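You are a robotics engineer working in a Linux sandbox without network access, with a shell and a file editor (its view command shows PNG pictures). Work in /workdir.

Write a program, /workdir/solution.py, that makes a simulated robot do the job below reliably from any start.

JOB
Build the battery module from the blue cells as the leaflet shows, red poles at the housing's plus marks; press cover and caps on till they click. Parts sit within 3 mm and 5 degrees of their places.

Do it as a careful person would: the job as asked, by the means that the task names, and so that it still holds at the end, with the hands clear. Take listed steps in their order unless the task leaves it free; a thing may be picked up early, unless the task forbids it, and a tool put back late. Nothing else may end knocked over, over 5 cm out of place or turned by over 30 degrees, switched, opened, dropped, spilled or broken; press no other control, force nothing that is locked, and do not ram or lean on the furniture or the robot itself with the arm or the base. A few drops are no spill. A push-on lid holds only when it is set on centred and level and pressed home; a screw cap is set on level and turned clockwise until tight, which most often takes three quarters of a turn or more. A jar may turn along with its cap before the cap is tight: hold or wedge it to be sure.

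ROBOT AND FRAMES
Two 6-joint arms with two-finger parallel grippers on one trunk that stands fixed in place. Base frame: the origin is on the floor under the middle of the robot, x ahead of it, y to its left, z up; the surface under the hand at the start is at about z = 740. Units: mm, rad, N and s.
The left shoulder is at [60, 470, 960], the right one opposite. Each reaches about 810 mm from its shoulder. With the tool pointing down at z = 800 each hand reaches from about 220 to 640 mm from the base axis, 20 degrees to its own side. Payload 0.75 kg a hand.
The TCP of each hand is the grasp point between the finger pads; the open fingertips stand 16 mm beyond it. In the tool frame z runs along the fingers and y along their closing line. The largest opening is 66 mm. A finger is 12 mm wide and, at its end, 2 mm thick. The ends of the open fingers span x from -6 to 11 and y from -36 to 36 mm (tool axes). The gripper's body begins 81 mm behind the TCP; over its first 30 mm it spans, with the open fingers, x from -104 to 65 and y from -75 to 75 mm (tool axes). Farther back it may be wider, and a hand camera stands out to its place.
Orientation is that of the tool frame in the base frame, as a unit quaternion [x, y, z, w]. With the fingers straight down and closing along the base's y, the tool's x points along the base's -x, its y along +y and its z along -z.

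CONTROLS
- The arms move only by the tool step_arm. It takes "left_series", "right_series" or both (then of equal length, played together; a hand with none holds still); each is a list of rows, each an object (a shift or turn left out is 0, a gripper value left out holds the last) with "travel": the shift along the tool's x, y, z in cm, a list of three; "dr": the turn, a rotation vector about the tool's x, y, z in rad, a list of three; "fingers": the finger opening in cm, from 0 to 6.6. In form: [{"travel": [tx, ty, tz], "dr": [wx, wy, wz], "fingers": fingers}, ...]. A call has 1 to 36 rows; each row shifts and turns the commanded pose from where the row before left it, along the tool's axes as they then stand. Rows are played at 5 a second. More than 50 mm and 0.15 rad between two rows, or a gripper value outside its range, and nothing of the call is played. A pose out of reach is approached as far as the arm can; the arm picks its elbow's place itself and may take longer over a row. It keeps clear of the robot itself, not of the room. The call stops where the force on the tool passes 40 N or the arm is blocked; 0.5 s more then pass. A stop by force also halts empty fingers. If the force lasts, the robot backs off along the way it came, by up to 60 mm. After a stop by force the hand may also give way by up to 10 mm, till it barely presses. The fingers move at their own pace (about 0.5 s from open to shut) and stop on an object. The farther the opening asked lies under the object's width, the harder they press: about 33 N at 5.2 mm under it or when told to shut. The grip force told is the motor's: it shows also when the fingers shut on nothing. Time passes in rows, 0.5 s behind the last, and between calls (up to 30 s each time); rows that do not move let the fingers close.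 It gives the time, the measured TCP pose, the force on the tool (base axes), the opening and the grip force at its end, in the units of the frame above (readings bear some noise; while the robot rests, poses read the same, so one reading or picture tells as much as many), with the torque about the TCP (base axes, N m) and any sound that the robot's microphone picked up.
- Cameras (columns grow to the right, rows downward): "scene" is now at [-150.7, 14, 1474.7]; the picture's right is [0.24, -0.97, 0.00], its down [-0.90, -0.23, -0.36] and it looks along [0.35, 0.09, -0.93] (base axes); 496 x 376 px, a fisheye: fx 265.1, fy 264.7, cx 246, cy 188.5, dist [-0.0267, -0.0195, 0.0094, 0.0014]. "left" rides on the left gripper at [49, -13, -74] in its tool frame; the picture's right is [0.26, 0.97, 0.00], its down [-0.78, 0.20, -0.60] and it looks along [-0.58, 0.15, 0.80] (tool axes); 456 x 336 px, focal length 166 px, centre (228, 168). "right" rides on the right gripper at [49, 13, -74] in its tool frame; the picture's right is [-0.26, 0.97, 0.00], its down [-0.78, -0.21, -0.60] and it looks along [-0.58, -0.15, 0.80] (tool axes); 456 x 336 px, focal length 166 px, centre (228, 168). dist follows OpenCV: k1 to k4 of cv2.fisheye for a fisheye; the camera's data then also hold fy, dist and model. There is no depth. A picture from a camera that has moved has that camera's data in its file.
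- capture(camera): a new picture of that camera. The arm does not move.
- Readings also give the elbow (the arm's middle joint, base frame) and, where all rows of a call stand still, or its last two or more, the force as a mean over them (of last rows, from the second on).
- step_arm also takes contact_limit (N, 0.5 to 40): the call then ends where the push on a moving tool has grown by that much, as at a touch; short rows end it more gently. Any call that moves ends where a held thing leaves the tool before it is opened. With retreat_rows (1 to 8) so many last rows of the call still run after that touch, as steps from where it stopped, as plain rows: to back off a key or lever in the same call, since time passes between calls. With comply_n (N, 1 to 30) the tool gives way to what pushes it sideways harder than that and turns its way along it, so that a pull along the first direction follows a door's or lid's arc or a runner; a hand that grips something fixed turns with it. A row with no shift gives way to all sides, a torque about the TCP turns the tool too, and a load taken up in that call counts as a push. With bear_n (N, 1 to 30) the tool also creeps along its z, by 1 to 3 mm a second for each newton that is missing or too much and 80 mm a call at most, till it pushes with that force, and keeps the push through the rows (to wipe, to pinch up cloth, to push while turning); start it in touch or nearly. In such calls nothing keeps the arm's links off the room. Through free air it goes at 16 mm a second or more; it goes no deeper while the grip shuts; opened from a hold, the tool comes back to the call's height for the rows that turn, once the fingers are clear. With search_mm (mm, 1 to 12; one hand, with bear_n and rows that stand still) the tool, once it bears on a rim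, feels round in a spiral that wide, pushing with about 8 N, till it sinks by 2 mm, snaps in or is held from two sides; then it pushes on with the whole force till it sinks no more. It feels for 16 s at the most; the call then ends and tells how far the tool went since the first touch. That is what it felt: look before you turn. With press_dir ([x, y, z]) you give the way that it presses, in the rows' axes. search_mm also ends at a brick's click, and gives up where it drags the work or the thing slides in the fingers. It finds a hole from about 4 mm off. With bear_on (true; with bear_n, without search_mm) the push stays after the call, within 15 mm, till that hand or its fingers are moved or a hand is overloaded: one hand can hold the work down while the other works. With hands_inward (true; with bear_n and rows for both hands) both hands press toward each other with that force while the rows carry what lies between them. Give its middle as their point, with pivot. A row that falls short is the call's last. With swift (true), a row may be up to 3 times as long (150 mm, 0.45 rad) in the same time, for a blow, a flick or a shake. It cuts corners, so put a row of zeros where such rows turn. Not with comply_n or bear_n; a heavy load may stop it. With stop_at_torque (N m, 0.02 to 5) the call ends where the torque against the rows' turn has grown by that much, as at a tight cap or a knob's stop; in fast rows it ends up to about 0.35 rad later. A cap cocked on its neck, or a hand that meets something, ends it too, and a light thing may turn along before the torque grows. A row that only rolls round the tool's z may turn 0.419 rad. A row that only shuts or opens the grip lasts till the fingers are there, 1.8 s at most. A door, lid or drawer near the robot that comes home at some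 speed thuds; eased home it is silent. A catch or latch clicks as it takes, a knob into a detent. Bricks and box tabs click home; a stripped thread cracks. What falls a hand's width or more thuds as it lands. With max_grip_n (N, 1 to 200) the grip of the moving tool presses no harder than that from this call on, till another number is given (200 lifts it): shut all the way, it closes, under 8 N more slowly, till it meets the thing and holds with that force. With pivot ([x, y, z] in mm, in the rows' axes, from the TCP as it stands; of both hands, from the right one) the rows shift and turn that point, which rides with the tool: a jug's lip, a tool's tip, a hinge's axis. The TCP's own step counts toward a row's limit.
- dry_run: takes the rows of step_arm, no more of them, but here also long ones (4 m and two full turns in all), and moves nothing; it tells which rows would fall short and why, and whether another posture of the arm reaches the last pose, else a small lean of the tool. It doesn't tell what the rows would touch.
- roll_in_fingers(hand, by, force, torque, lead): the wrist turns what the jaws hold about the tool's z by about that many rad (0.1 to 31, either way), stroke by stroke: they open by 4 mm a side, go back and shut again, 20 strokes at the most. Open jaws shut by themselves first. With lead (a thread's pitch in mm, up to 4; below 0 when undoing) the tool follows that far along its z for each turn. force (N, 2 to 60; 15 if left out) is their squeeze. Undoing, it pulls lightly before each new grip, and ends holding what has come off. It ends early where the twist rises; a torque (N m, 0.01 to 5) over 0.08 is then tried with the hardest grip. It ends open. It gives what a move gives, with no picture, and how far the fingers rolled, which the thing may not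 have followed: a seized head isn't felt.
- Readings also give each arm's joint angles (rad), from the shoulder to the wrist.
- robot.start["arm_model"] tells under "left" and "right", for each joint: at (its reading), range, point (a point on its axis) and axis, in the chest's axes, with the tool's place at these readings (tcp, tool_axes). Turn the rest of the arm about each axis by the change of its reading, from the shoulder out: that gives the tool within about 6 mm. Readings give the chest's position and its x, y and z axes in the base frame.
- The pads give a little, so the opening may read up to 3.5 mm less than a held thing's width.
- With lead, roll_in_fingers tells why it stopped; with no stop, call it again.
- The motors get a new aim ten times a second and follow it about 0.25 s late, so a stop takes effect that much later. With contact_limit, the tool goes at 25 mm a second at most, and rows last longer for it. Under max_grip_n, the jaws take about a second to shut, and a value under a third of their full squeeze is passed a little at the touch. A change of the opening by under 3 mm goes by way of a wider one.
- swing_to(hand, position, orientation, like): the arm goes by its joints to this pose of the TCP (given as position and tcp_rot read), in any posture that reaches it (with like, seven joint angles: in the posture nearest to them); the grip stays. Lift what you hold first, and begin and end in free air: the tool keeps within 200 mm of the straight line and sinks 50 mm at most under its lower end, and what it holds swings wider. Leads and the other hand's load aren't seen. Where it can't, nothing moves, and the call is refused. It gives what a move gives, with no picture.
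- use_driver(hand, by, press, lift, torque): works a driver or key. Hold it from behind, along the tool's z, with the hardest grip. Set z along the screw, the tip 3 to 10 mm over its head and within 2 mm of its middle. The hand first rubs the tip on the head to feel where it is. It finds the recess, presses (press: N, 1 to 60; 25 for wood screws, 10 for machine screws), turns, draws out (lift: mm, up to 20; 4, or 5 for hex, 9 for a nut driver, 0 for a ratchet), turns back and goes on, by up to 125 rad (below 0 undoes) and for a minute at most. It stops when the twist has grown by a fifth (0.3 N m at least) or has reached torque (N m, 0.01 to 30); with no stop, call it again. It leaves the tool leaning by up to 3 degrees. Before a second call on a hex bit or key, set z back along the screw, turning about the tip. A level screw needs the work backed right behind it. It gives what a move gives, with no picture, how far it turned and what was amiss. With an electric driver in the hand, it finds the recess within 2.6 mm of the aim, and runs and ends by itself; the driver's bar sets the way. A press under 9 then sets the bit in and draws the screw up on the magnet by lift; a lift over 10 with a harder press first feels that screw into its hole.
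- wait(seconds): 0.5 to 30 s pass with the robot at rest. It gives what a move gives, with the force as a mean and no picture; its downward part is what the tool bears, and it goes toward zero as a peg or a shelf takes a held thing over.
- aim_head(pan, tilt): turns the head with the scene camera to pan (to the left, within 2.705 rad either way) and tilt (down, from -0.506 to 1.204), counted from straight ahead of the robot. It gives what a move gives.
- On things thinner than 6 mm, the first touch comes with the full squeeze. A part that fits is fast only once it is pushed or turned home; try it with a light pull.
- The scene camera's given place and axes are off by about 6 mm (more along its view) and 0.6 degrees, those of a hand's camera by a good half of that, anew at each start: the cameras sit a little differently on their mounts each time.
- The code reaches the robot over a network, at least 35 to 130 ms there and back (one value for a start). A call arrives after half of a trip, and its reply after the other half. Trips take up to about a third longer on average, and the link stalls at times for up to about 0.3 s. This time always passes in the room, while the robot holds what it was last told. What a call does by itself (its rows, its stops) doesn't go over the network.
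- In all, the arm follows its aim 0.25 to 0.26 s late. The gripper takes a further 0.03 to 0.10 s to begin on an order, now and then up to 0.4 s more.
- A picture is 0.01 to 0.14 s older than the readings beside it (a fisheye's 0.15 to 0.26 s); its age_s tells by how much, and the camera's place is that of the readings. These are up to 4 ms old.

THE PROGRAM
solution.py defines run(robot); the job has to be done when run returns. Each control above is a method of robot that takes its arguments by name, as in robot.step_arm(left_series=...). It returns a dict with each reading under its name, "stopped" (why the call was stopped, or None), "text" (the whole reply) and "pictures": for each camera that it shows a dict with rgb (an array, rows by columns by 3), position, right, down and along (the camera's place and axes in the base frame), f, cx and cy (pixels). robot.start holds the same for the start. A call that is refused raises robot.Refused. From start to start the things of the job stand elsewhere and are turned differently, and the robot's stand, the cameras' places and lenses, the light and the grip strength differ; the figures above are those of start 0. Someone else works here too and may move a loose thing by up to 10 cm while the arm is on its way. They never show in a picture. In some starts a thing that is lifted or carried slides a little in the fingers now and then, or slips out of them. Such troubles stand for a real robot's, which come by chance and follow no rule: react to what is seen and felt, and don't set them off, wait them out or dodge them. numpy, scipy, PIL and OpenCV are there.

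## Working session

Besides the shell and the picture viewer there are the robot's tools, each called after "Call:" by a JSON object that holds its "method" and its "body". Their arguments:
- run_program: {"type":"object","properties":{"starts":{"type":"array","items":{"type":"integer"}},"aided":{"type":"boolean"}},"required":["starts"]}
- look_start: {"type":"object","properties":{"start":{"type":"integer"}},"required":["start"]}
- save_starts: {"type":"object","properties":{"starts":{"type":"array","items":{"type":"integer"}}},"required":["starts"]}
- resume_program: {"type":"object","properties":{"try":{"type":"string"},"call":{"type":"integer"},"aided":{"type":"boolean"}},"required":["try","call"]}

Start 0 reads:
time_s: 0.0
left_position: [366.0, 202.2, 1007.8]
left_tcp_rot: [0.0, 1.0, 0.007, -0.008]
left_ft_force: [-0.1, 0.4, -0.1]
left_moment: [-0.05, -0.06, -0.01]
left_finger_gap: 65.9
left_grip_force: 0.1
left_joint angles: [0.719, 0.183, 0.0, 1.51, 0.0, 1.47, 0.717]
left_elbow: [145.2, 394.7, 1244.2]
right_position: [282.9, -53.2, 1055.6]
right_tcp_rot: [-0.002, 1.0, -0.01, -0.006]
right_ft_force: [0.3, 1.0, -0.5]
right_moment: [0.02, -0.03, 0.0]
right_finger_gap: 65.9
right_grip_force: 0.0
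right_joint angles: [1.079, 0.44, 0.0, 0.967, 0.002, 1.759, 1.073]
right_elbow: [145.9, -309.9, 1205.9]
chest position: [-0.0, 0.1, 959.9]
chest axes: [[1.0, 0.0, 0.0], [0.0, 1.0, 0.0], [0.0, 0.0, 1.0]]
head pan, tilt: [0.244, 1.201]
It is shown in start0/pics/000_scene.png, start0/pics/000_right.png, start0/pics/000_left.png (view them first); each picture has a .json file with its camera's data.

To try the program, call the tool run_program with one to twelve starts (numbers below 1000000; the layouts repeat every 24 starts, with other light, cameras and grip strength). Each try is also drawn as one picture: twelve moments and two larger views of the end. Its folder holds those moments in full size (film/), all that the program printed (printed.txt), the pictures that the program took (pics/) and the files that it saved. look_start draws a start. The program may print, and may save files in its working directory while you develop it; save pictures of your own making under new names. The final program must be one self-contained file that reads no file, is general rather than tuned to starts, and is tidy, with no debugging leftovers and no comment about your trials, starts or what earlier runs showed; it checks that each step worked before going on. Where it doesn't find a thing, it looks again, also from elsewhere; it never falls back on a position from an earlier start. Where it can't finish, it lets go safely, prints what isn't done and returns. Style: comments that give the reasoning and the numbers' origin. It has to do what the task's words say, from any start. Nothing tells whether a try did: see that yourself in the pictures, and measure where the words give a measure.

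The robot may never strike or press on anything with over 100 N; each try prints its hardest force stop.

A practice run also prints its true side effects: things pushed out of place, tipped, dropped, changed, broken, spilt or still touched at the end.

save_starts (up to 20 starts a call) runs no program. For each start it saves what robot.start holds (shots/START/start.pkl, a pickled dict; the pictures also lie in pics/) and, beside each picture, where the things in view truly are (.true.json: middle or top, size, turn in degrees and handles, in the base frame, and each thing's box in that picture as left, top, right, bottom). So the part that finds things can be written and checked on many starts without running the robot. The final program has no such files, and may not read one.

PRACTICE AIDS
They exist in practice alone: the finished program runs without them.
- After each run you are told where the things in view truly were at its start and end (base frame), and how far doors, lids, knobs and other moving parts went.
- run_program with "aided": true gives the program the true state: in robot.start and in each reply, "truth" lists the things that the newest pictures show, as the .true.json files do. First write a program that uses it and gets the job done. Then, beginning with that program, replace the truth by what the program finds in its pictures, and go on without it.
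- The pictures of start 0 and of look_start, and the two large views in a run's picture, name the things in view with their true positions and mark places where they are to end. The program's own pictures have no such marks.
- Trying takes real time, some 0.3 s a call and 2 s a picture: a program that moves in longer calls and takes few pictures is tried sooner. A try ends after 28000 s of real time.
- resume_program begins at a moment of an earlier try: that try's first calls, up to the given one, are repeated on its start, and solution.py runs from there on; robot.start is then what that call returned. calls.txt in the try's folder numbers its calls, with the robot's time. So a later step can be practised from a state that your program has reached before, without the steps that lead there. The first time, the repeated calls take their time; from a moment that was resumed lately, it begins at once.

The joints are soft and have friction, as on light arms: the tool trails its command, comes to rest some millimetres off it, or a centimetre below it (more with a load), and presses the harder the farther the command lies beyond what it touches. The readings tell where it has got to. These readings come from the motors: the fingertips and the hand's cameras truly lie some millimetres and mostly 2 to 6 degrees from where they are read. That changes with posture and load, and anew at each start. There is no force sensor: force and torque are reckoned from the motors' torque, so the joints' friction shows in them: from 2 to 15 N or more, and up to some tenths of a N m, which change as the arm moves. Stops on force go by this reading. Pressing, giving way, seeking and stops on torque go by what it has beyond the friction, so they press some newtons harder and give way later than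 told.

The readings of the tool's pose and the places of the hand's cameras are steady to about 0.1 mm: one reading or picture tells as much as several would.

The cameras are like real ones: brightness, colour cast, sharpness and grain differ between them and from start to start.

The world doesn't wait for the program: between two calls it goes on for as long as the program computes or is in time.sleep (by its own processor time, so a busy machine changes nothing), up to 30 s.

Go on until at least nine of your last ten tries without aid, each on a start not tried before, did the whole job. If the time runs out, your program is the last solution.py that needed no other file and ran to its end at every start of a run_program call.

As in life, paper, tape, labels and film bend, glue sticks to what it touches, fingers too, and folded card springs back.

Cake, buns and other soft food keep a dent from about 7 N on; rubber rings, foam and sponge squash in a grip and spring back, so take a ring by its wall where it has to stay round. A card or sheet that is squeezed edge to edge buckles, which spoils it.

```bash
cd /workdir; ls -laR . | head -50; cat start0/pics/*.json; nproc; free -g; python3 -c "import cv2, scipy, numpy; print(cv2.__version__, scipy.__version__, numpy.__version__)"
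```

```text
.:
total 16
drwxr-xr-x  4 agent agent 4096 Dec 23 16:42 .
drwxr-xr-x 22 root  root  4096 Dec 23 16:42 ..
drwxr-xr-x  2 agent agent 4096 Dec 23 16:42 pics
drwxr-xr-x  3 agent agent 4096 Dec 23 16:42 start0

./pics:
total 8
drwxr-xr-x 2 agent agent 4096 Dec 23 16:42 .
drwxr-xr-x 4 agent agent 4096 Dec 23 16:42 ..

./start0:
total 12
drwxr-xr-x 3 agent agent 4096 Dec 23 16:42 .
drwxr-xr-x 4 agent agent 4096 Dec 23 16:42 ..
drwxr-xr-x 2 agent agent 4096 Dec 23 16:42 pics

./start0/pics:
total 760
drwxr-xr-x 2 agent agent   4096 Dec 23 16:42 .
drwxr-xr-x 3 agent agent   4096 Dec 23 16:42 ..
-rw-r--r-- 1 agent agent    195 Jan  1  1970 000_left.json
-rw-r--r-- 1 agent agent 235366 Jan  1  1970 000_left.png
-rw-r--r-- 1 agent agent    194 Jan  1  1970 000_right.json
-rw-r--r-- 1 agent agent 237564 Jan  1  1970 000_right.png
-rw-r--r-- 1 agent agent    272 Jan  1  1970 000_scene.json
-rw-r--r-- 1 agent agent 282105 Jan  1  1970 000_scene.png
{"position": [317.7, 188.2, 1082.0], "right": [-0.255, 0.9668, 0.0174], "down": [0.7851, 0.1965, 0.5873], "along": [0.5644, 0.1634, -0.8091], "f": 165.6, "cx": 228.0, "cy": 168.0, "age_s": 0.035}{"position": [235.7, -38.8, 1130.1], "right": [0.25, 0.968, -0.0227], "down": [0.7841, -0.1887, 0.5913], "along": [0.568, -0.1656, -0.8062], "f": 165.6, "cx": 228.0, "cy": 168.0, "age_s": 0.045}{"position": [-150.7, 14.0, 1474.7], "right": [0.2421, -0.9703, 0.0], "down": [-0.9043, -0.2256, -0.3624], "along": [0.3516, 0.0877, -0.932], "f": 265.1, "cx": 246.0, "cy": 188.5, "fy": 264.7, "dist": [-0.0267, -0.0195, 0.0094, 0.0014], "model": "fisheye", "age_s": 0.208}2
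               total        used        free      shared  buff/cache   available
Mem:               3           0           3           0           0           3
Swap:              0           0           0
4.12.0 1.16.1 2.3.5
```

View /workdir/start0/pics/000_scene.png

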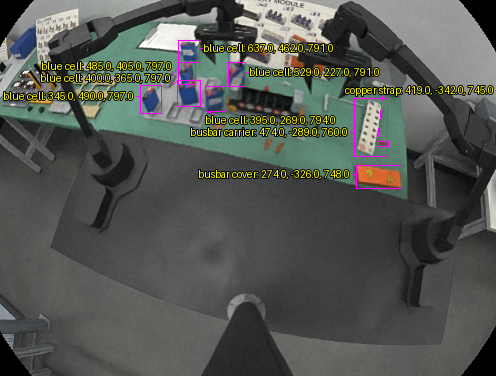

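View /workdir/start0/pics/000_right.png

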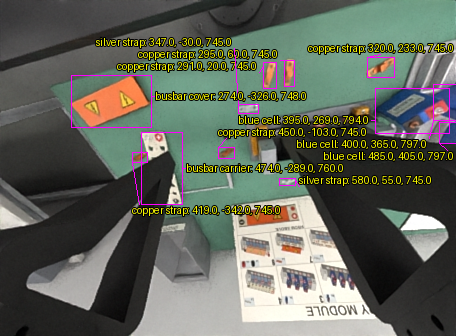

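View /workdir/start0/pics/000_left.png

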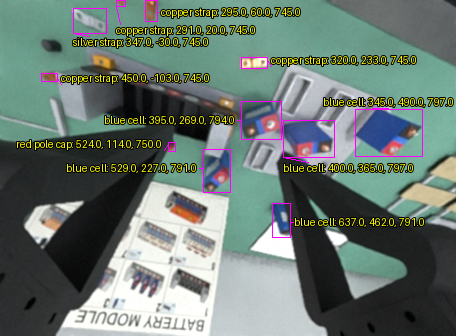

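Call:
{"method": "save_starts", "body": {"starts": [0,1,2,3,4,5,6,7,8,9,10,11,12,13,14,15,16,17,18,19]}}

```text
shots/0: start.pkl, pics/000_scene.true.json, pics/000_right.true.json, pics/000_left.true.json
shots/1: start.pkl, pics/000_scene.true.json, pics/000_right.true.json, pics/000_left.true.json
shots/2: start.pkl, pics/000_scene.true.json, pics/000_right.true.json, pics/000_left.true.json
shots/3: start.pkl, pics/000_scene.true.json, pics/000_right.true.json, pics/000_left.true.json
shots/4: start.pkl, pics/000_scene.true.json, pics/000_right.true.json, pics/000_left.true.json
shots/5: start.pkl, pics/000_scene.true.json, pics/000_right.true.json, pics/000_left.true.json
shots/6: start.pkl, pics/000_scene.true.json, pics/000_right.true.json, pics/000_left.true.json
shots/7: start.pkl, pics/000_scene.true.json, pics/000_right.true.json, pics/000_left.true.json
shots/8: start.pkl, pics/000_scene.true.json, pics/000_right.true.json, pics/000_left.true.json
shots/9: start.pkl, pics/000_scene.true.json, pics/000_right.true.json, pics/000_left.true.json
shots/10: start.pkl, pics/000_scene.true.json, pics/000_right.true.json, pics/000_left.true.json
shots/11: start.pkl, pics/000_scene.true.json, pics/000_right.true.json, pics/000_left.true.json
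shots/12: start.pkl, pics/000_scene.true.json, pics/000_right.true.json, pics/000_left.true.json
shots/13: start.pkl, pics/000_scene.true.json, pics/000_right.true.json, pics/000_left.true.json
shots/14: start.pkl, pics/000_scene.true.json, pics/000_right.true.json, pics/000_left.true.json
shots/15: start.pkl, pics/000_scene.true.json, pics/000_right.true.json, pics/000_left.true.json
shots/16: start.pkl, pics/000_scene.true.json, pics/000_right.true.json, pics/000_left.true.json
shots/17: start.pkl, pics/000_scene.true.json, pics/000_right.true.json, pics/000_left.true.json
shots/18: start.pkl, pics/000_scene.true.json, pics/000_right.true.json, pics/000_left.true.json
shots/19: start.pkl, pics/000_scene.true.json, pics/000_right.true.json, pics/000_left.true.json
```

Call:
{"method": "look_start", "body": {"start": 1}}

```text
time_s: 0.0
left_position: [401.5, 284.7, 1008.9]
left_tcp_rot: [0.001, 1.0, 0.005, -0.008]
left_ft_force: [-0.5, 1.0, 0.0]
left_moment: [-0.03, -0.04, 0.01]
left_finger_gap: 66.0
left_grip_force: 0.1
left_joint angles: [0.497, 0.12, 0.0, 1.592, -0.002, 1.449, 0.494]
left_elbow: [144.0, 425.0, 1250.9]
right_position: [340.9, -88.8, 985.8]
right_tcp_rot: [-0.002, 1.0, -0.01, -0.005]
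right_ft_force: [-0.8, -0.7, -0.3]
right_moment: [0.04, 0.01, -0.02]
right_finger_gap: 66.0
right_grip_force: 0.1
right_joint angles: [0.937, 0.429, 0.0, 1.218, -0.002, 1.517, 0.932]
right_elbow: [166.0, -325.8, 1207.9]
chest position: [-0.2, -0.1, 960.0]
chest axes: [[1.0, 0.0, 0.0], [0.0, 1.0, 0.0], [0.0, 0.0, 1.0]]
head pan, tilt: [0.358, 1.114]
pictures: runs/002_start1/pics/000_scene.png, runs/002_start1/pics/000_right.png, runs/002_start1/pics/000_left.png
```

```bash
cd /workdir; ls -R shots/0 runs; cat shots/0/pics/*.true.json; python3 -c "
import pickle
d=pickle.load(open('shots/0/start.pkl','rb'))
for k,v in d.items():
    if k=='pictures':
        for c,p in v.items():
            print(c,{kk:(vv.shape if hasattr(vv,'shape') and kk=='rgb' else vv) for kk,vv in p.items()})
    else: print(k,':',v)
"
```

```text
runs:
002_start1

runs/002_start1:
pics

runs/002_start1/pics:
000_left.json
000_left.png
000_right.json
000_right.png
000_scene.json
000_scene.png

shots/0:
pics
start.pkl

shots/0/pics:
000_left.json
000_left.png
000_left.true.json
000_right.json
000_right.png
000_right.true.json
000_scene.json
000_scene.png
000_scene.true.json
{"time_s": 0.0, "things": [{"name": "blue cell", "centre": [395.0, 269.0, 794.0], "size": [26.0, 58.0, 101.0], "yaw": -140.0, "tilt": 8, "foot_top_z": [740.0, 849.0], "box": [241, 101, 281, 139]}, {"name": "blue cell", "centre": [400.0, 365.0, 797.0], "size": [26.0, 58.0, 101.0], "yaw": 28.0, "tilt": 0, "foot_top_z": [746.0, 847.0], "box": [283, 120, 334, 157]}, {"name": "blue cell", "centre": [345.0, 490.0, 797.0], "size": [26.0, 58.0, 101.0], "yaw": 90.0, "tilt": 0, "foot_top_z": [746.0, 847.0], "box": [355, 109, 422, 156]}, {"name": "blue cell", "centre": [529.0, 227.0, 791.0], "size": [26.0, 58.0, 101.0], "yaw": -114.0, "tilt":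 0, "foot_top_z": [740.0, 841.0], "box": [203, 149, 230, 192]}, {"name": "blue cell", "centre": [485.0, 405.0, 797.0], "size": [26.0, 58.0, 101.0], "yaw": 90.0, "tilt": 0, "foot_top_z": [746.0, 847.0]}, {"name": "blue cell", "centre": [637.0, 462.0, 791.0], "size": [26.0, 58.0, 101.0], "yaw": -175.0, "tilt": 0, "foot_top_z": [740.0, 841.0], "box": [272, 203, 290, 237]}, {"name": "busbar carrier", "centre": [474.0, -289.0, 760.0], "size": [237.0, 58.0, 18.0], "yaw": -9.0, "tilt": 5, "foot_top_z": [740.0, 779.0]}, {"name": "copper strap", "centre": [419.0, -342.0, 745.0], "size": [45.0, 13.0, 11.0], "yaw": -74.0, "tilt": 0, "foot_top_z": [740.0, 751.0]}, {"name": "copper strap", "centre": [450.0, -103.0, 745.0], "size": [45.0, 13.0, 11.0], "yaw": -71.0, "tilt": 0, "foot_top_z": [740.0, 751.0], "box": [41, 73, 57, 81]}, {"name": "copper strap", "centre": [295.0, 60.0, 745.0], "size": [45.0, 13.0, 11.0], "yaw": 172.0, "tilt": 0, "foot_top_z": [740.0, 751.0], "box": [145, 0, 157, 21]}, {"name": "copper strap", "centre": [291.0, 20.0, 745.0], "size": [45.0, 13.0, 11.0], "yaw": 158.0, "tilt": 0, "foot_top_z": [740.0, 751.0], "box": [116, 0, 125, 6]}, {"name": "copper strap", "centre": [320.0, 233.0, 745.0], "size": [45.0, 13.0, 11.0], "yaw": -69.0, "tilt": 0, "foot_top_z": [740.0, 751.0], "box": [241, 57, 267, 68]}, {"name": "silver strap", "centre": [347.0, -30.0, 745.0], "size": [45.0, 13.0, 11.0], "yaw": -95.0, "tilt": 0, "foot_top_z": [740.0, 751.0], "box": [73, 8, 106, 33]}, {"name": "silver strap", "centre": [580.0, 55.0, 745.0], "size": [45.0, 13.0, 11.0], "yaw": 95.0, "tilt": 0, "foot_top_z": [740.0, 751.0]}, {"name": "busbar cover", "centre": [274.0, -326.0, 748.0], "size": [166.0, 58.0, 16.0], "yaw": 98.0, "tilt": 0, "foot_top_z": [740.0, 756.0]}, {"name": "red pole cap",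 "centre": [524.0, 114.0, 750.0], "size": [16.0, 16.0, 20.0], "yaw": 73.0, "tilt": 0, "foot_top_z": [740.0, 760.0], "box": [168, 142, 175, 151]}]}{"time_s": 0.0, "things": [{"name": "blue cell", "centre": [395.0, 269.0, 794.0], "size": [26.0, 58.0, 101.0], "yaw": -140.0, "tilt": 8, "foot_top_z": [740.0, 849.0], "box": [375, 88, 449, 133]}, {"name": "blue cell", "centre": [400.0, 365.0, 797.0], "size": [26.0, 58.0, 101.0], "yaw": 28.0, "tilt": 0, "foot_top_z": [746.0, 847.0], "box": [433, 84, 456, 120]}, {"name": "blue cell", "centre": [345.0, 490.0, 797.0], "size": [26.0, 58.0, 101.0], "yaw": 90.0, "tilt": 0, "foot_top_z": [746.0, 847.0]}, {"name": "blue cell", "centre": [529.0, 227.0, 791.0], "size": [26.0, 58.0, 101.0], "yaw": -114.0, "tilt": 0, "foot_top_z": [740.0, 841.0]}, {"name": "blue cell", "centre": [485.0, 405.0, 797.0], "size": [26.0, 58.0, 101.0], "yaw": 90.0, "tilt": 0, "foot_top_z": [746.0, 847.0], "box": [439, 122, 456, 143]}, {"name": "blue cell", "centre": [637.0, 462.0, 791.0], "size": [26.0, 58.0, 101.0], "yaw": -175.0, "tilt": 0, "foot_top_z": [740.0, 841.0]}, {"name": "busbar carrier", "centre": [474.0, -289.0, 760.0], "size": [237.0, 58.0, 18.0], "yaw": -9.0, "tilt": 5, "foot_top_z": [740.0, 779.0], "box": [141, 132, 182, 204]}, {"name": "copper strap", "centre": [419.0, -342.0, 745.0], "size": [45.0, 13.0, 11.0], "yaw": -74.0, "tilt": 0, "foot_top_z": [740.0, 751.0], "box": [132, 152, 147, 162]}, {"name": "copper strap", "centre": [450.0, -103.0, 745.0], "size": [45.0, 13.0, 11.0], "yaw": -71.0, "tilt": 0, "foot_top_z": [740.0, 751.0], "box": [218, 147, 234, 158]}, {"name": "copper strap", "centre": [295.0, 60.0, 745.0], "size": [45.0, 13.0, 11.0], "yaw": 172.0, "tilt": 0, "foot_top_z": [740.0, 751.0], "box": [284, 60, 294, 86]}, {"name": "copper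 strap", "centre": [291.0, 20.0, 745.0], "size": [45.0, 13.0, 11.0], "yaw": 158.0, "tilt": 0, "foot_top_z": [740.0, 751.0], "box": [263, 62, 276, 88]}, {"name": "copper strap", "centre": [320.0, 233.0, 745.0], "size": [45.0, 13.0, 11.0], "yaw": -69.0, "tilt": 0, "foot_top_z": [740.0, 751.0], "box": [367, 57, 394, 77]}, {"name": "silver strap", "centre": [347.0, -30.0, 745.0], "size": [45.0, 13.0, 11.0], "yaw": -95.0, "tilt": 0, "foot_top_z": [740.0, 751.0], "box": [238, 104, 258, 113]}, {"name": "silver strap", "centre": [580.0, 55.0, 745.0], "size": [45.0, 13.0, 11.0], "yaw": 95.0, "tilt": 0, "foot_top_z": [740.0, 751.0], "box": [279, 178, 295, 185]}, {"name": "busbar cover", "centre": [274.0, -326.0, 748.0], "size": [166.0, 58.0, 16.0], "yaw": 98.0, "tilt": 0, "foot_top_z": [740.0, 756.0], "box": [71, 75, 151, 127]}, {"name": "red pole cap", "centre": [524.0, 114.0, 750.0], "size": [16.0, 16.0, 20.0], "yaw": 73.0, "tilt": 0, "foot_top_z": [740.0, 760.0]}]}{"time_s": 0.0, "things": [{"name": "blue cell", "centre": [395.0, 269.0, 794.0], "size": [26.0, 58.0, 101.0], "yaw": -140.0, "tilt": 8, "foot_top_z": [740.0, 849.0], "box": [205, 86, 225, 111]}, {"name": "blue cell", "centre": [400.0, 365.0, 797.0], "size": [26.0, 58.0, 101.0], "yaw": 28.0, "tilt": 0, "foot_top_z": [746.0, 847.0], "box": [177, 80, 200, 106]}, {"name": "blue cell", "centre": [345.0, 490.0, 797.0], "size": [26.0, 58.0, 101.0], "yaw": 90.0, "tilt": 0, "foot_top_z": [746.0, 847.0], "box": [140, 85, 161, 113]}, {"name": "blue cell", "centre": [529.0, 227.0, 791.0], "size": [26.0, 58.0, 101.0], "yaw": -114.0, "tilt": 0, "foot_top_z": [740.0, 841.0], "box": [228, 62, 245, 86]}, {"name": "blue cell", "centre": [485.0, 405.0, 797.0], "size": [26.0, 58.0, 101.0], "yaw": 90.0, "tilt": 0, "foot_top_z": [746.0, 847.0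], "box": [178, 62, 195, 84]}, {"name": "blue cell", "centre": [637.0, 462.0, 791.0], "size": [26.0, 58.0, 101.0], "yaw": -175.0, "tilt": 0, "foot_top_z": [740.0, 841.0], "box": [178, 40, 199, 62]}, {"name": "busbar carrier", "centre": [474.0, -289.0, 760.0], "size": [237.0, 58.0, 18.0], "yaw": -9.0, "tilt": 5, "foot_top_z": [740.0, 779.0], "box": [354, 98, 387, 156]}, {"name": "copper strap", "centre": [419.0, -342.0, 745.0], "size": [45.0, 13.0, 11.0], "yaw": -74.0, "tilt": 0, "foot_top_z": [740.0, 751.0], "box": [377, 141, 388, 146]}, {"name": "copper strap", "centre": [450.0, -103.0, 745.0], "size": [45.0, 13.0, 11.0], "yaw": -71.0, "tilt": 0, "foot_top_z": [740.0, 751.0]}, {"name": "copper strap", "centre": [295.0, 60.0, 745.0], "size": [45.0, 13.0, 11.0], "yaw": 172.0, "tilt": 0, "foot_top_z": [740.0, 751.0]}, {"name": "copper strap", "centre": [291.0, 20.0, 745.0], "size": [45.0, 13.0, 11.0], "yaw": 158.0, "tilt": 0, "foot_top_z": [740.0, 751.0]}, {"name": "copper strap", "centre": [320.0, 233.0, 745.0], "size": [45.0, 13.0, 11.0], "yaw": -69.0, "tilt": 0, "foot_top_z": [740.0, 751.0]}, {"name": "silver strap", "centre": [347.0, -30.0, 745.0], "size": [45.0, 13.0, 11.0], "yaw": -95.0, "tilt": 0, "foot_top_z": [740.0, 751.0]}, {"name": "silver strap", "centre": [580.0, 55.0, 745.0], "size": [45.0, 13.0, 11.0], "yaw": 95.0, "tilt": 0, "foot_top_z": [740.0, 751.0]}, {"name": "busbar cover", "centre": [274.0, -326.0, 748.0], "size": [166.0, 58.0, 16.0], "yaw": 98.0, "tilt": 0, "foot_top_z": [740.0, 756.0], "box": [356, 165, 401, 188]}, {"name": "red pole cap", "centre": [524.0, 114.0, 750.0], "size": [16.0, 16.0, 20.0], "yaw": 73.0, "tilt": 0, "foot_top_z": [740.0, 760.0]}]}stopped : None
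text : time_s: 0.0
left_position: [366.0, 202.2, 1007.8]
left_tcp_rot: [0.0, 1.0, 0.007, -0.008]
left_ft_force: [-0.1, 0.4, -0.1]
left_moment: [-0.05, -0.06, -0.01]
left_finger_gap: 65.9
left_grip_force: 0.1
left_joint angles: [0.719, 0.183, 0.0, 1.51, 0.0, 1.47, 0.717]
left_elbow: [145.2, 394.7, 1244.2]
right_position: [282.9, -53.2, 1055.6]
right_tcp_rot: [-0.002, 1.0, -0.01, -0.006]
right_ft_force: [0.3, 1.0, -0.5]
right_moment: [0.02, -0.03, 0.0]
right_finger_gap: 65.9
right_grip_force: 0.0
right_joint angles: [1.079, 0.44, 0.0, 0.967, 0.002, 1.759, 1.073]
right_elbow: [145.9, -309.9, 1205.9]
chest position: [-0.0, 0.1, 959.9]
chest axes: [[1.0, 0.0, 0.0], [0.0, 1.0, 0.0], [0.0, 0.0, 1.0]]
head pan, tilt: [0.244, 1.201]
time_s : 0.0
left_position : [366.0, 202.2, 1007.8]
left_tcp_rot : [0.0, 1.0, 0.007, -0.008]
left_ft_force : [-0.1, 0.4, -0.1]
left_moment : [-0.05, -0.06, -0.01]
left_finger_gap : 65.9
left_grip_force : 0.1
left_joint angles : [0.719, 0.183, 0.0, 1.51, 0.0, 1.47, 0.717]
left_elbow : [145.2, 394.7, 1244.2]
right_position : [282.9, -53.2, 1055.6]
right_tcp_rot : [-0.002, 1.0, -0.01, -0.006]
right_ft_force : [0.3, 1.0, -0.5]
right_moment : [0.02, -0.03, 0.0]
right_finger_gap : 65.9
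right_grip_force : 0.0
right_joint angles : [1.079, 0.44, 0.0, 0.967, 0.002, 1.759, 1.073]
right_elbow : [145.9, -309.9, 1205.9]
chest position : [-0.0, 0.1, 959.9]
chest axes : [[1.0, 0.0, 0.0], [0.0, 1.0, 0.0], [0.0, 0.0, 1.0]]
head pan, tilt : [0.244, 1.201]
scene {'position': array([-150.7,   14. , 1474.7]), 'right': array([ 0.2421, -0.9703,  0.    ]), 'down': array([-0.9043, -0.2256, -0.3624]), 'along': array([ 0.3516,  0.0877, -0.932 ]), 'f': 265.1, 'cx': 246.0, 'cy': 188.5, 'fy': 264.7, 'dist': array([-0.0267, -0.0195,  0.0094,  0.0014]), 'model': 'fisheye', 'age_s': 0.208, 'rgb': (376, 496, 3)}
right {'position': array([ 235.7,  -38.8, 1130.1]), 'right': array([ 0.25  ,  0.968 , -0.0227]), 'down': array([ 0.7841, -0.1887,  0.5913]), 'along': array([ 0.568 , -0.1656, -0.8062]), 'f': 165.6, 'cx': 228.0, 'cy': 168.0, 'age_s': 0.045, 'rgb': (336, 456, 3)}
left {'position': array([ 317.7,  188.2, 1082. ]), 'right': array([-0.255 ,  0.9668,  0.0174]), 'down': array([0.7851, 0.1965, 0.5873]), 'along': array([ 0.5644,  0.1634, -0.8091]), 'f': 165.6, 'cx': 228.0, 'cy': 168.0, 'age_s': 0.035, 'rgb': (336, 456, 3)}
arm_model : {'left': {'at': [0.71942, 0.18326, 0.00017, 1.50971, 0.00017, 1.46992, 0.71768], 'range': [[-3.05433, 3.05433], [-1.81514, 1.22173], [0.0, 0.0], [0.03491, 3.10669], [-3.05433, 3.05433], [-1.8326, 2.19911], [-3.05433, 3.05433]], 'point': [[60.0, 470.0, -48.0], [60.0, 470.0, 0.0], [60.0, 470.0, 0.0], [145.2, 395.4, 284.1], [294.5, 264.6, 259.8], [369.1, 199.2, 247.6], [367.5, 200.6, 142.9]], 'axis': [[0.0, 0.0, -1.0], [0.6589, 0.7522, 0.0], [0.0, 0.0, 0.0], [0.6589, 0.7522, 0.0], [-0.7466, 0.654, 0.1218], [0.6589, 0.7522, -0.0002], [0.0161, -0.0138, 0.9998]], 'slides': [False, False, False, False, False, False, False], 'tcp': [366.0, 202.0, 47.9], 'tool_axes':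 [[-0.9999, 0.0009, 0.0153], [0.0011, 0.9999, 0.0138], [-0.0153, 0.0138, -0.9998]]}, 'right': {'at': [1.07914, 0.43965, 0.0, 0.96656, 0.00157, 1.75964, 1.07303], 'range': [[-3.05433, 3.05433], [-1.81514, 1.22173], [0.0, 0.0], [0.03491, 3.10669], [-3.05433, 3.05433], [-1.8326, 2.19911], [-3.05433, 3.05433]], 'point': [[60.0, -470.0, -48.1], [60.0, -470.0, 0.0], [60.0, -470.0, 0.0], [145.7, -309.9, 246.1], [238.8, -136.0, 278.9], [285.4, -49.0, 295.3], [284.1, -51.2, 190.6]], 'axis': [[0.0, 0.0, 1.0], [-0.8816, 0.472, 0.0], [0.0, 0.0, 0.0], [-0.8816, 0.472, 0.0], [0.4656, 0.8697, 0.1639], [-0.8817, 0.4718, 0.0015], [-0.0128, -0.0207, -0.9997]], 'slides': [False, False, False, False, False, False, False], 'tcp': [282.9, -53.2, 95.6], 'tool_axes': [[-0.9999, -0.0056, 0.0121], [-0.0058, 0.9998, -0.0206], [-0.012, -0.0207, -0.9997]]}}
```

View /workdir/runs/002_start1/pics/000_scene.png

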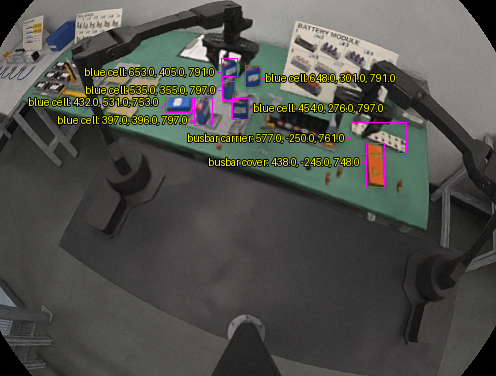

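View /workdir/runs/002_start1/pics/000_left.png

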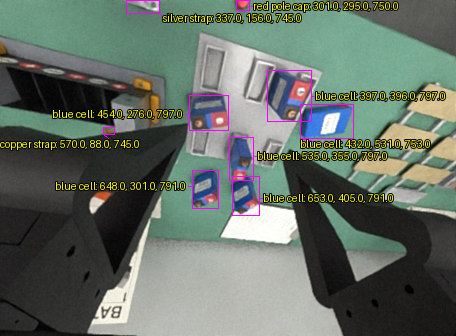

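View /workdir/runs/002_start1/pics/000_right.png

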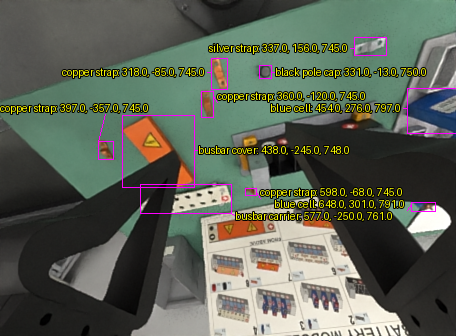

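Call:
{"method": "save_starts", "body": {"starts": [20,21,22,23,24,25,48]}}

```text
shots/20: start.pkl, pics/000_scene.true.json, pics/000_right.true.json, pics/000_left.true.json
shots/21: start.pkl, pics/000_scene.true.json, pics/000_right.true.json, pics/000_left.true.json
shots/22: start.pkl, pics/000_scene.true.json, pics/000_right.true.json, pics/000_left.true.json
shots/23: start.pkl, pics/000_scene.true.json, pics/000_right.true.json, pics/000_left.true.json
shots/24: start.pkl, pics/000_scene.true.json, pics/000_right.true.json, pics/000_left.true.json
shots/25: start.pkl, pics/000_scene.true.json, pics/000_right.true.json, pics/000_left.true.json
shots/48: start.pkl, pics/000_scene.true.json, pics/000_right.true.json, pics/000_left.true.json
```

```bash
cd /workdir; cat > lst.py <<'E'
import json,sys,pickle
for s in map(int,sys.argv[1:]):
    t=json.load(open(f'shots/{s}/pics/000_scene.true.json'))
    d=pickle.load(open(f'shots/{s}/start.pkl','rb'))
    print('---',s,d['left_position'],d['right_position'],d['head pan, tilt'],d['chest position'])
    for th in t['things']:
        print('  ',th['name'],[int(x) for x in th['centre']],th['yaw'],th['tilt'],th['foot_top_z'],{k:v for k,v in th.items() if k not in('name','centre','size','yaw','tilt','foot_top_z','box')} or '')
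E
python3 lst.py 1 2 3 4 5 24 48
python3 -c "
import cv2
for s in (0,1,2,3):
    im=cv2.imread(f'shots/{s}/pics/000_scene.png')
    cv2.imwrite(f'/tmp/s{s}.png',cv2.resize(im[:250],None,fx=3,fy=3,interpolation=cv2.INTER_CUBIC))
"
```

```text
--- 1 [401.5, 284.7, 1008.9] [340.9, -88.8, 985.8] [0.358, 1.114] [-0.2, -0.1, 960.0]
   blue cell [454, 276, 797] -160.0 0 [746.0, 847.0] 
   blue cell [397, 396, 797] -86.0 0 [746.0, 847.0] 
   blue cell [432, 531, 753] -78.0 90 [740.0, 766.0] 
   blue cell [648, 301, 791] -141.0 0 [740.0, 841.0] 
   blue cell [535, 355, 797] 90.0 0 [746.0, 847.0] 
   blue cell [653, 405, 791] -125.0 0 [740.0, 841.0] 
   busbar carrier [577, -250, 761] -90.0 0 [752.0, 770.0] 
   copper strap [318, -85, 745] 5.0 0 [740.0, 751.0] 
   copper strap [598, -68, 745] -116.0 0 [740.0, 751.0] 
   copper strap [397, -357, 745] -14.0 0 [740.0, 751.0] 
   copper strap [570, 88, 745] -127.0 0 [740.0, 751.0] 
   copper strap [360, -120, 745] -5.0 0 [740.0, 751.0] 
   silver strap [337, 156, 745] 91.0 0 [740.0, 751.0] 
   busbar cover [438, -245, 748] -170.0 0 [740.0, 756.0] 
   red pole cap [301, 295, 750] 83.0 0 [740.0, 760.0] 
   black pole cap [331, -13, 750] 115.0 0 [740.0, 760.0] 
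--- 2 [283.4, 60.2, 1061.8] [393.7, -288.3, 1070.7] [0.258, 1.201] [-0.1, -0.1, 960.0]
   blue cell [395, 170, 797] -90.0 0 [746.0, 847.0] 
   blue cell [395, 255, 797] -90.0 0 [746.0, 847.0] 
   blue cell [410, 433, 753] 72.0 90 [740.0, 766.0] 
   blue cell [637, 221, 791] 44.0 0 [740.0, 841.0] 
   blue cell [535, 255, 797] 90.0 0 [746.0, 847.0] 
   blue cell [642, 327, 753] 16.0 90 [740.0, 766.0] 
   busbar carrier [346, -142, 751] -92.0 1 [740.0, 762.0] 
   copper strap [345, -441, 745] 105.0 0 [740.0, 751.0] 
   copper strap [555, -190, 745] 67.0 0 [740.0, 751.0] 
   copper strap [634, -376, 745] 76.0 0 [740.0, 751.0] 
   copper strap [387, -165, 745] -170.0 0 [740.0, 751.0] 
   copper strap [339, -12, 745] 49.0 0 [740.0, 751.0] 
   silver strap [480, -206, 745] -159.0 0 [740.0, 751.0] 
   silver strap [391, -103, 745] -67.0 0 [740.0, 751.0] 
   busbar cover [490, -377, 748] -79.0 0 [740.0, 756.0] 
   red pole cap [276, -231, 750] -84.0 0 [740.0, 760.0] 
--- 3 [361.1, 210.6, 1035.4] [339.8, -93.5, 1033.6] [0.333, 1.096] [-0.1, 0.1, 959.8]
   blue cell [352, 292, 791] 132.0 0 [740.0, 841.0] 
   blue cell [395, 455, 797] -90.0 0 [746.0, 847.0] 
   blue cell [322, 602, 791] -141.0 0 [740.0, 841.0] 
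   blue cell [602, 336, 791] -34.0 0 [740.0, 841.0] 
   blue cell [477, 423, 797] -63.0 0 [746.0, 847.0] 
   blue cell [653, 535, 791] 112.0 0 [740.0, 841.0] 
   busbar carrier [581, -122, 761] 83.0 0 [752.0, 770.0] 
   copper strap [616, 152, 745] 92.0 0 [740.0, 751.0] 
   copper strap [328, 35, 745] 33.0 0 [740.0, 751.0] 
   copper strap [465, -300, 745] 136.0 0 [740.0, 751.0] 
   copper strap [339, -144, 745] -62.0 0 [740.0, 751.0] 
   copper strap [544, -116, 745] -81.0 0 [740.0, 751.0] 
   silver strap [358, -79, 745] -50.0 0 [740.0, 751.0] 
   busbar cover [464, -119, 748] -83.0 0 [740.0, 756.0] 
   black pole cap [607, 250, 750] 33.0 0 [740.0, 760.0] 
   module housing [485, 150, 793] -90.0 0 [746.0, 840.0] 
--- 4 [337.5, 105.4, 985.4] [324.2, -140.6, 1011.7] [-0.291, 0.927] [-0.1, -0.1, 959.9]
   blue cell [345, 220, 797] -90.0 0 [746.0, 847.0] 
   blue cell [360, 270, 797] -99.0 0 [746.0, 847.0] 
   blue cell [407, 456, 791] 139.0 0 [740.0, 841.0] 
   blue cell [485, 220, 797] -90.0 0 [746.0, 847.0] 
   blue cell [586, 285, 791] 51.0 0 [740.0, 841.0] 
   blue cell [581, 416, 791] -33.0 0 [740.0, 841.0] 
   busbar carrier [411, -397, 756] 178.0 3 [740.0, 773.0] 
   copper strap [252, -353, 745] 70.0 0 [740.0, 751.0] 
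   copper strap [303, -153, 745] 42.0 0 [740.0, 751.0] 
   copper strap [308, -248, 745] 111.0 0 [740.0, 751.0] 
   copper strap [332, -79, 745] -141.0 0 [740.0, 751.0] 
   copper strap [264, -54, 745] -78.0 0 [740.0, 751.0] 
   silver strap [318, 123, 745] 149.0 0 [740.0, 751.0] 
   silver strap [324, 17, 745] -16.0 0 [740.0, 751.0] 
   busbar cover [395, -254, 748] 88.0 0 [740.0, 756.0] 
   red pole cap [557, -112, 750] 30.0 0 [740.0, 760.0] 
--- 5 [278.2, 79.2, 1048.0] [296.7, -192.5, 1110.2] [0.021, 1.049] [0.1, -0.0, 960.1]
   blue cell [341, 2, 791] 98.0 0 [740.0, 841.0] 
   blue cell [395, 255, 797] -90.0 0 [746.0, 847.0] 
   blue cell [483, 214, 797] -59.0 0 [746.0, 847.0] 
   blue cell [648, 164, 791] 112.0 0 [740.0, 841.0] 
   blue cell [573, 292, 797] -153.0 0 [746.0, 847.0] 
   blue cell [555, 426, 753] -136.0 90 [740.0, 766.0] 
   busbar carrier [577, -350, 761] -90.0 0 [752.0, 770.0] 
   copper strap [457, -285, 745] -97.0 0 [740.0, 751.0] 
   copper strap [379, -208, 745] 70.0 0 [740.0, 751.0] 
   copper strap [311, -75, 745] 119.0 0 [740.0, 751.0] 
   copper strap [368, -462, 745] 52.0 0 [740.0, 751.0] 
   silver strap [397, -34, 745] 82.0 0 [740.0, 751.0] 
   silver strap [381, -119, 745] 64.0 0 [740.0, 751.0] 
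   busbar cover [313, -286, 748] -91.0 0 [740.0, 756.0] 
   red pole cap [609, -52, 750] -88.0 0 [740.0, 760.0] 
   black pole cap [293, 182, 750] 128.0 0 [740.0, 760.0] 
--- 24 [346.7, 234.4, 1038.1] [343.5, -75.5, 1019.2] [0.279, 1.201] [-0.1, 0.1, 960.0]
   blue cell [395, 269, 794] -140.0 8 [740.0, 849.0] 
   blue cell [400, 365, 797] 28.0 0 [746.0, 847.0] 
   blue cell [345, 490, 797] 90.0 0 [746.0, 847.0] 
   blue cell [529, 227, 791] -114.0 0 [740.0, 841.0] 
   blue cell [485, 405, 797] 90.0 0 [746.0, 847.0] 
   blue cell [637, 462, 791] -175.0 0 [740.0, 841.0] 
   busbar carrier [474, -289, 760] -9.0 5 [740.0, 779.0] 
   copper strap [419, -342, 745] -74.0 0 [740.0, 751.0] 
   copper strap [450, -103, 745] -71.0 0 [740.0, 751.0] 
   copper strap [295, 60, 745] 172.0 0 [740.0, 751.0] 
   copper strap [291, 20, 745] 158.0 0 [740.0, 751.0] 
   copper strap [320, 233, 745] -69.0 0 [740.0, 751.0] 
   silver strap [347, -30, 745] -95.0 0 [740.0, 751.0] 
   busbar cover [274, -326, 748] 98.0 0 [740.0, 756.0] 
   black pole cap [399, -89, 750] 105.0 0 [740.0, 760.0] 
   module housing [435, 100, 793] -90.0 0 [746.0, 840.0] 
--- 48 [307.6, 176.0, 1100.4] [343.4, -77.0, 1010.5] [-0.281, 0.784] [0.0, 0.0, 959.8]
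   blue cell [395, 269, 794] -140.0 8 [740.0, 849.0] 
   blue cell [400, 365, 797] 28.0 0 [746.0, 847.0] 
   blue cell [345, 490, 797] 90.0 0 [746.0, 847.0] 
   blue cell [529, 227, 791] -114.0 0 [740.0, 841.0] 
   blue cell [485, 405, 797] 90.0 0 [746.0, 847.0] 
   blue cell [637, 462, 791] -175.0 0 [740.0, 841.0] 
   busbar carrier [474, -289, 760] -9.0 5 [740.0, 779.0] 
   copper strap [419, -342, 745] -74.0 0 [740.0, 751.0] 
   copper strap [450, -103, 745] -71.0 0 [740.0, 751.0] 
   copper strap [295, 60, 745] 172.0 0 [740.0, 751.0] 
   copper strap [291, 20, 745] 158.0 0 [740.0, 751.0] 
   copper strap [320, 233, 745] -69.0 0 [740.0, 751.0] 
   silver strap [347, -30, 745] -95.0 0 [740.0, 751.0] 
   silver strap [580, 55, 745] 95.0 0 [740.0, 751.0] 
   busbar cover [274, -326, 748] 98.0 0 [740.0, 756.0] 
   red pole cap [524, 114, 750] 73.0 0 [740.0, 760.0] 
```

View /tmp/s1.png

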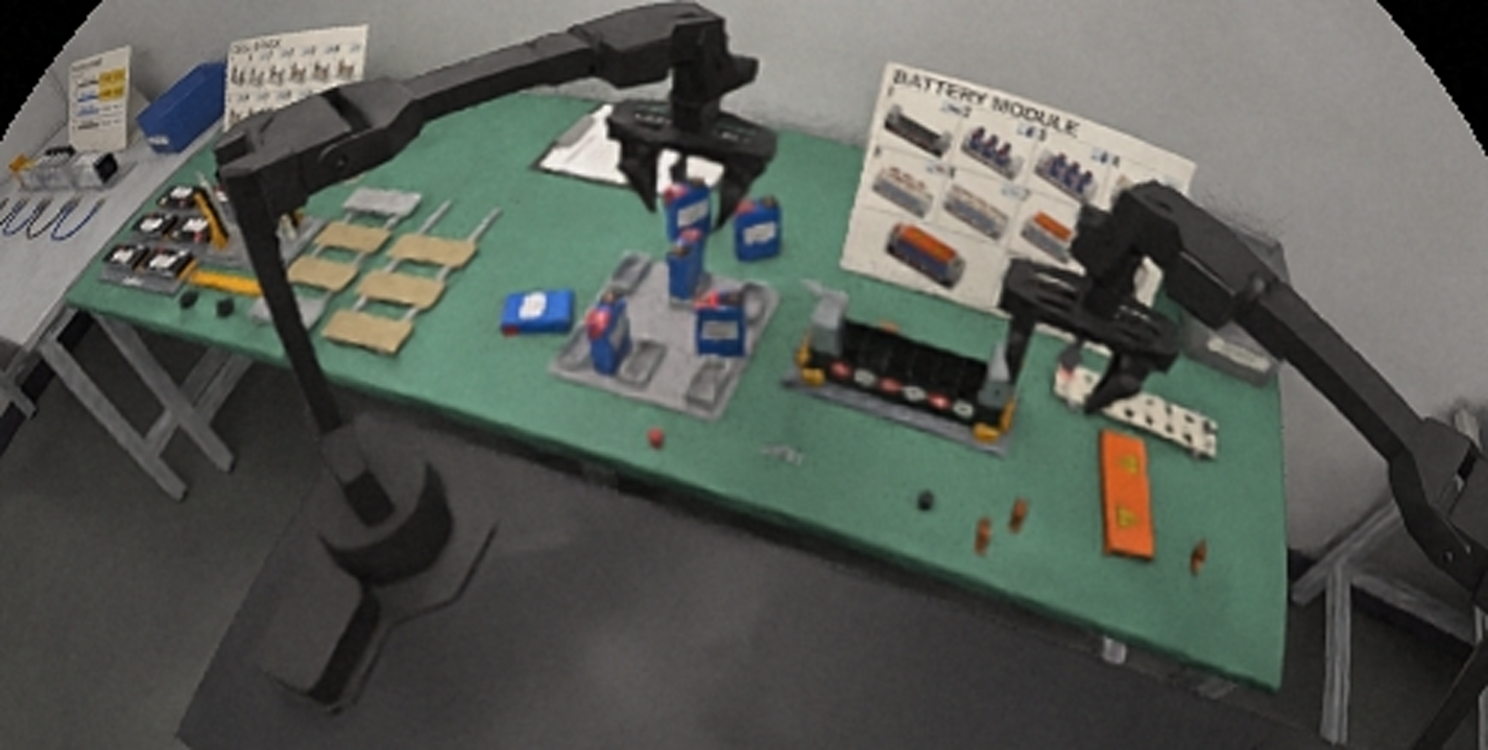

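View /tmp/s3.png

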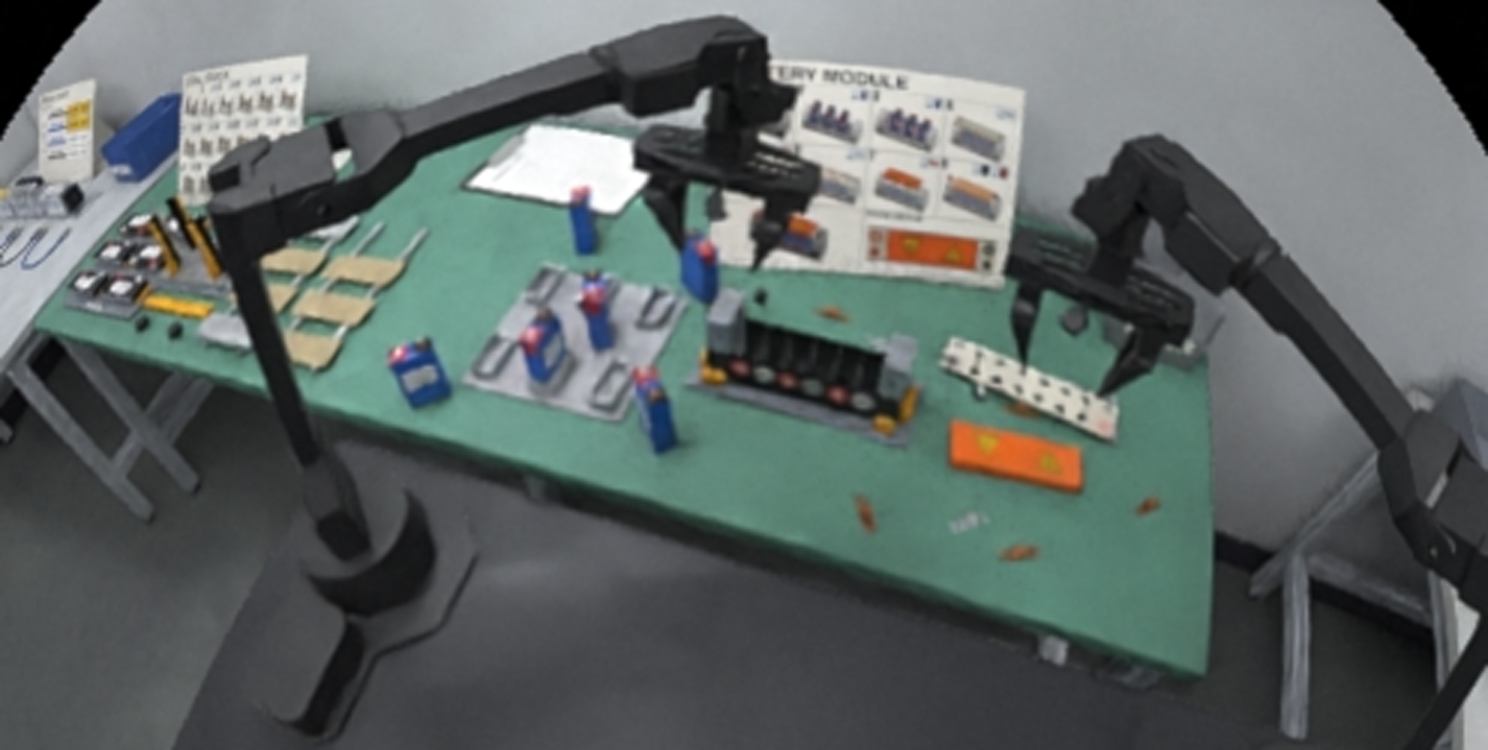

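```bash
cd /workdir; cat > solution.py <<'E'
import numpy as np, os, time, pickle, sys
from scipy.spatial.transform import Rotation as Rot
DOWN=np.array([[-1.,0,0],[0,1,0],[0,0,-1]])
def pose(r,s):
    return np.array(r[s+'_position'],float), Rot.from_quat(r[s+'_tcp_rot']).as_matrix()
def rows(p0,R0,p1,R1,step=45,ang=0.14):
    rv=Rot.from_matrix(R0.T@R1).as_rotvec()
    n=int(max(1,np.ceil(np.linalg.norm(p1-p0)/step),np.ceil(np.linalg.norm(rv)/ang)))
    out=[];R=R0
    for i in range(n):
        out.append({'travel':list(R.T@(p1-p0)/n/10),'dr':list(rv/n)})
        R=R@Rot.from_rotvec(rv/n).as_matrix()
    return out
def run(robot):
    print(os.getcwd(), os.listdir('.'), os.path.exists('/workdir/lst.py'), sys.version, os.cpu_count())
    print([m for m in dir(robot) if not m.startswith('_')])
    r=robot.start
    print(r.get('truth'))
    def go(s,p,R):
        nonlocal r
        p0,R0=pose(r,s)
        t=time.time()
        r=robot.step_arm(**{s+'_series':rows(p0,R0,np.array(p,float),R)})
        p1,R1=pose(r,s)
        print(s,'goal',p,'got',p1,np.degrees(Rot.from_matrix(R1@R.T).as_rotvec()).round(2),r['stopped'],list(r['pictures']),r[s+'_ft_force'],'t',r['time_s'],'real',round(time.time()-t,2))
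    def cap(c):
        t=time.time()
        x=robot.capture(camera=c)
        print('cap',list(x),round(time.time()-t,2))
    for i in range(3):
        r=robot.step_arm(right_series=[{'travel':[0,0,0]}])
        print(r['right_position'],r['right_tcp_rot'])
    print(r['text'])
    Ry=lambda a:Rot.from_euler('y',a,degrees=True).as_matrix()
    Rz=lambda a:Rot.from_euler('z',a,degrees=True).as_matrix()
    go('left',[350,400,1050],DOWN)
    go('right',[520,-50,950],Ry(-25)@DOWN)
    cap('right')
    go('right',[600,-50,920],Ry(-30)@DOWN)
    cap('right')
    go('right',[600,50,920],Ry(-30)@DOWN)
    cap('right')
    go('right',[480,100,930],Ry(0)@DOWN)
    cap('right')
    go('right',[400,100,900],Ry(0)@DOWN)
    cap('right')
    go('right',[400,-200,1000],Ry(0)@DOWN)
    cap('scene')
E
```

```text
(no output)
```

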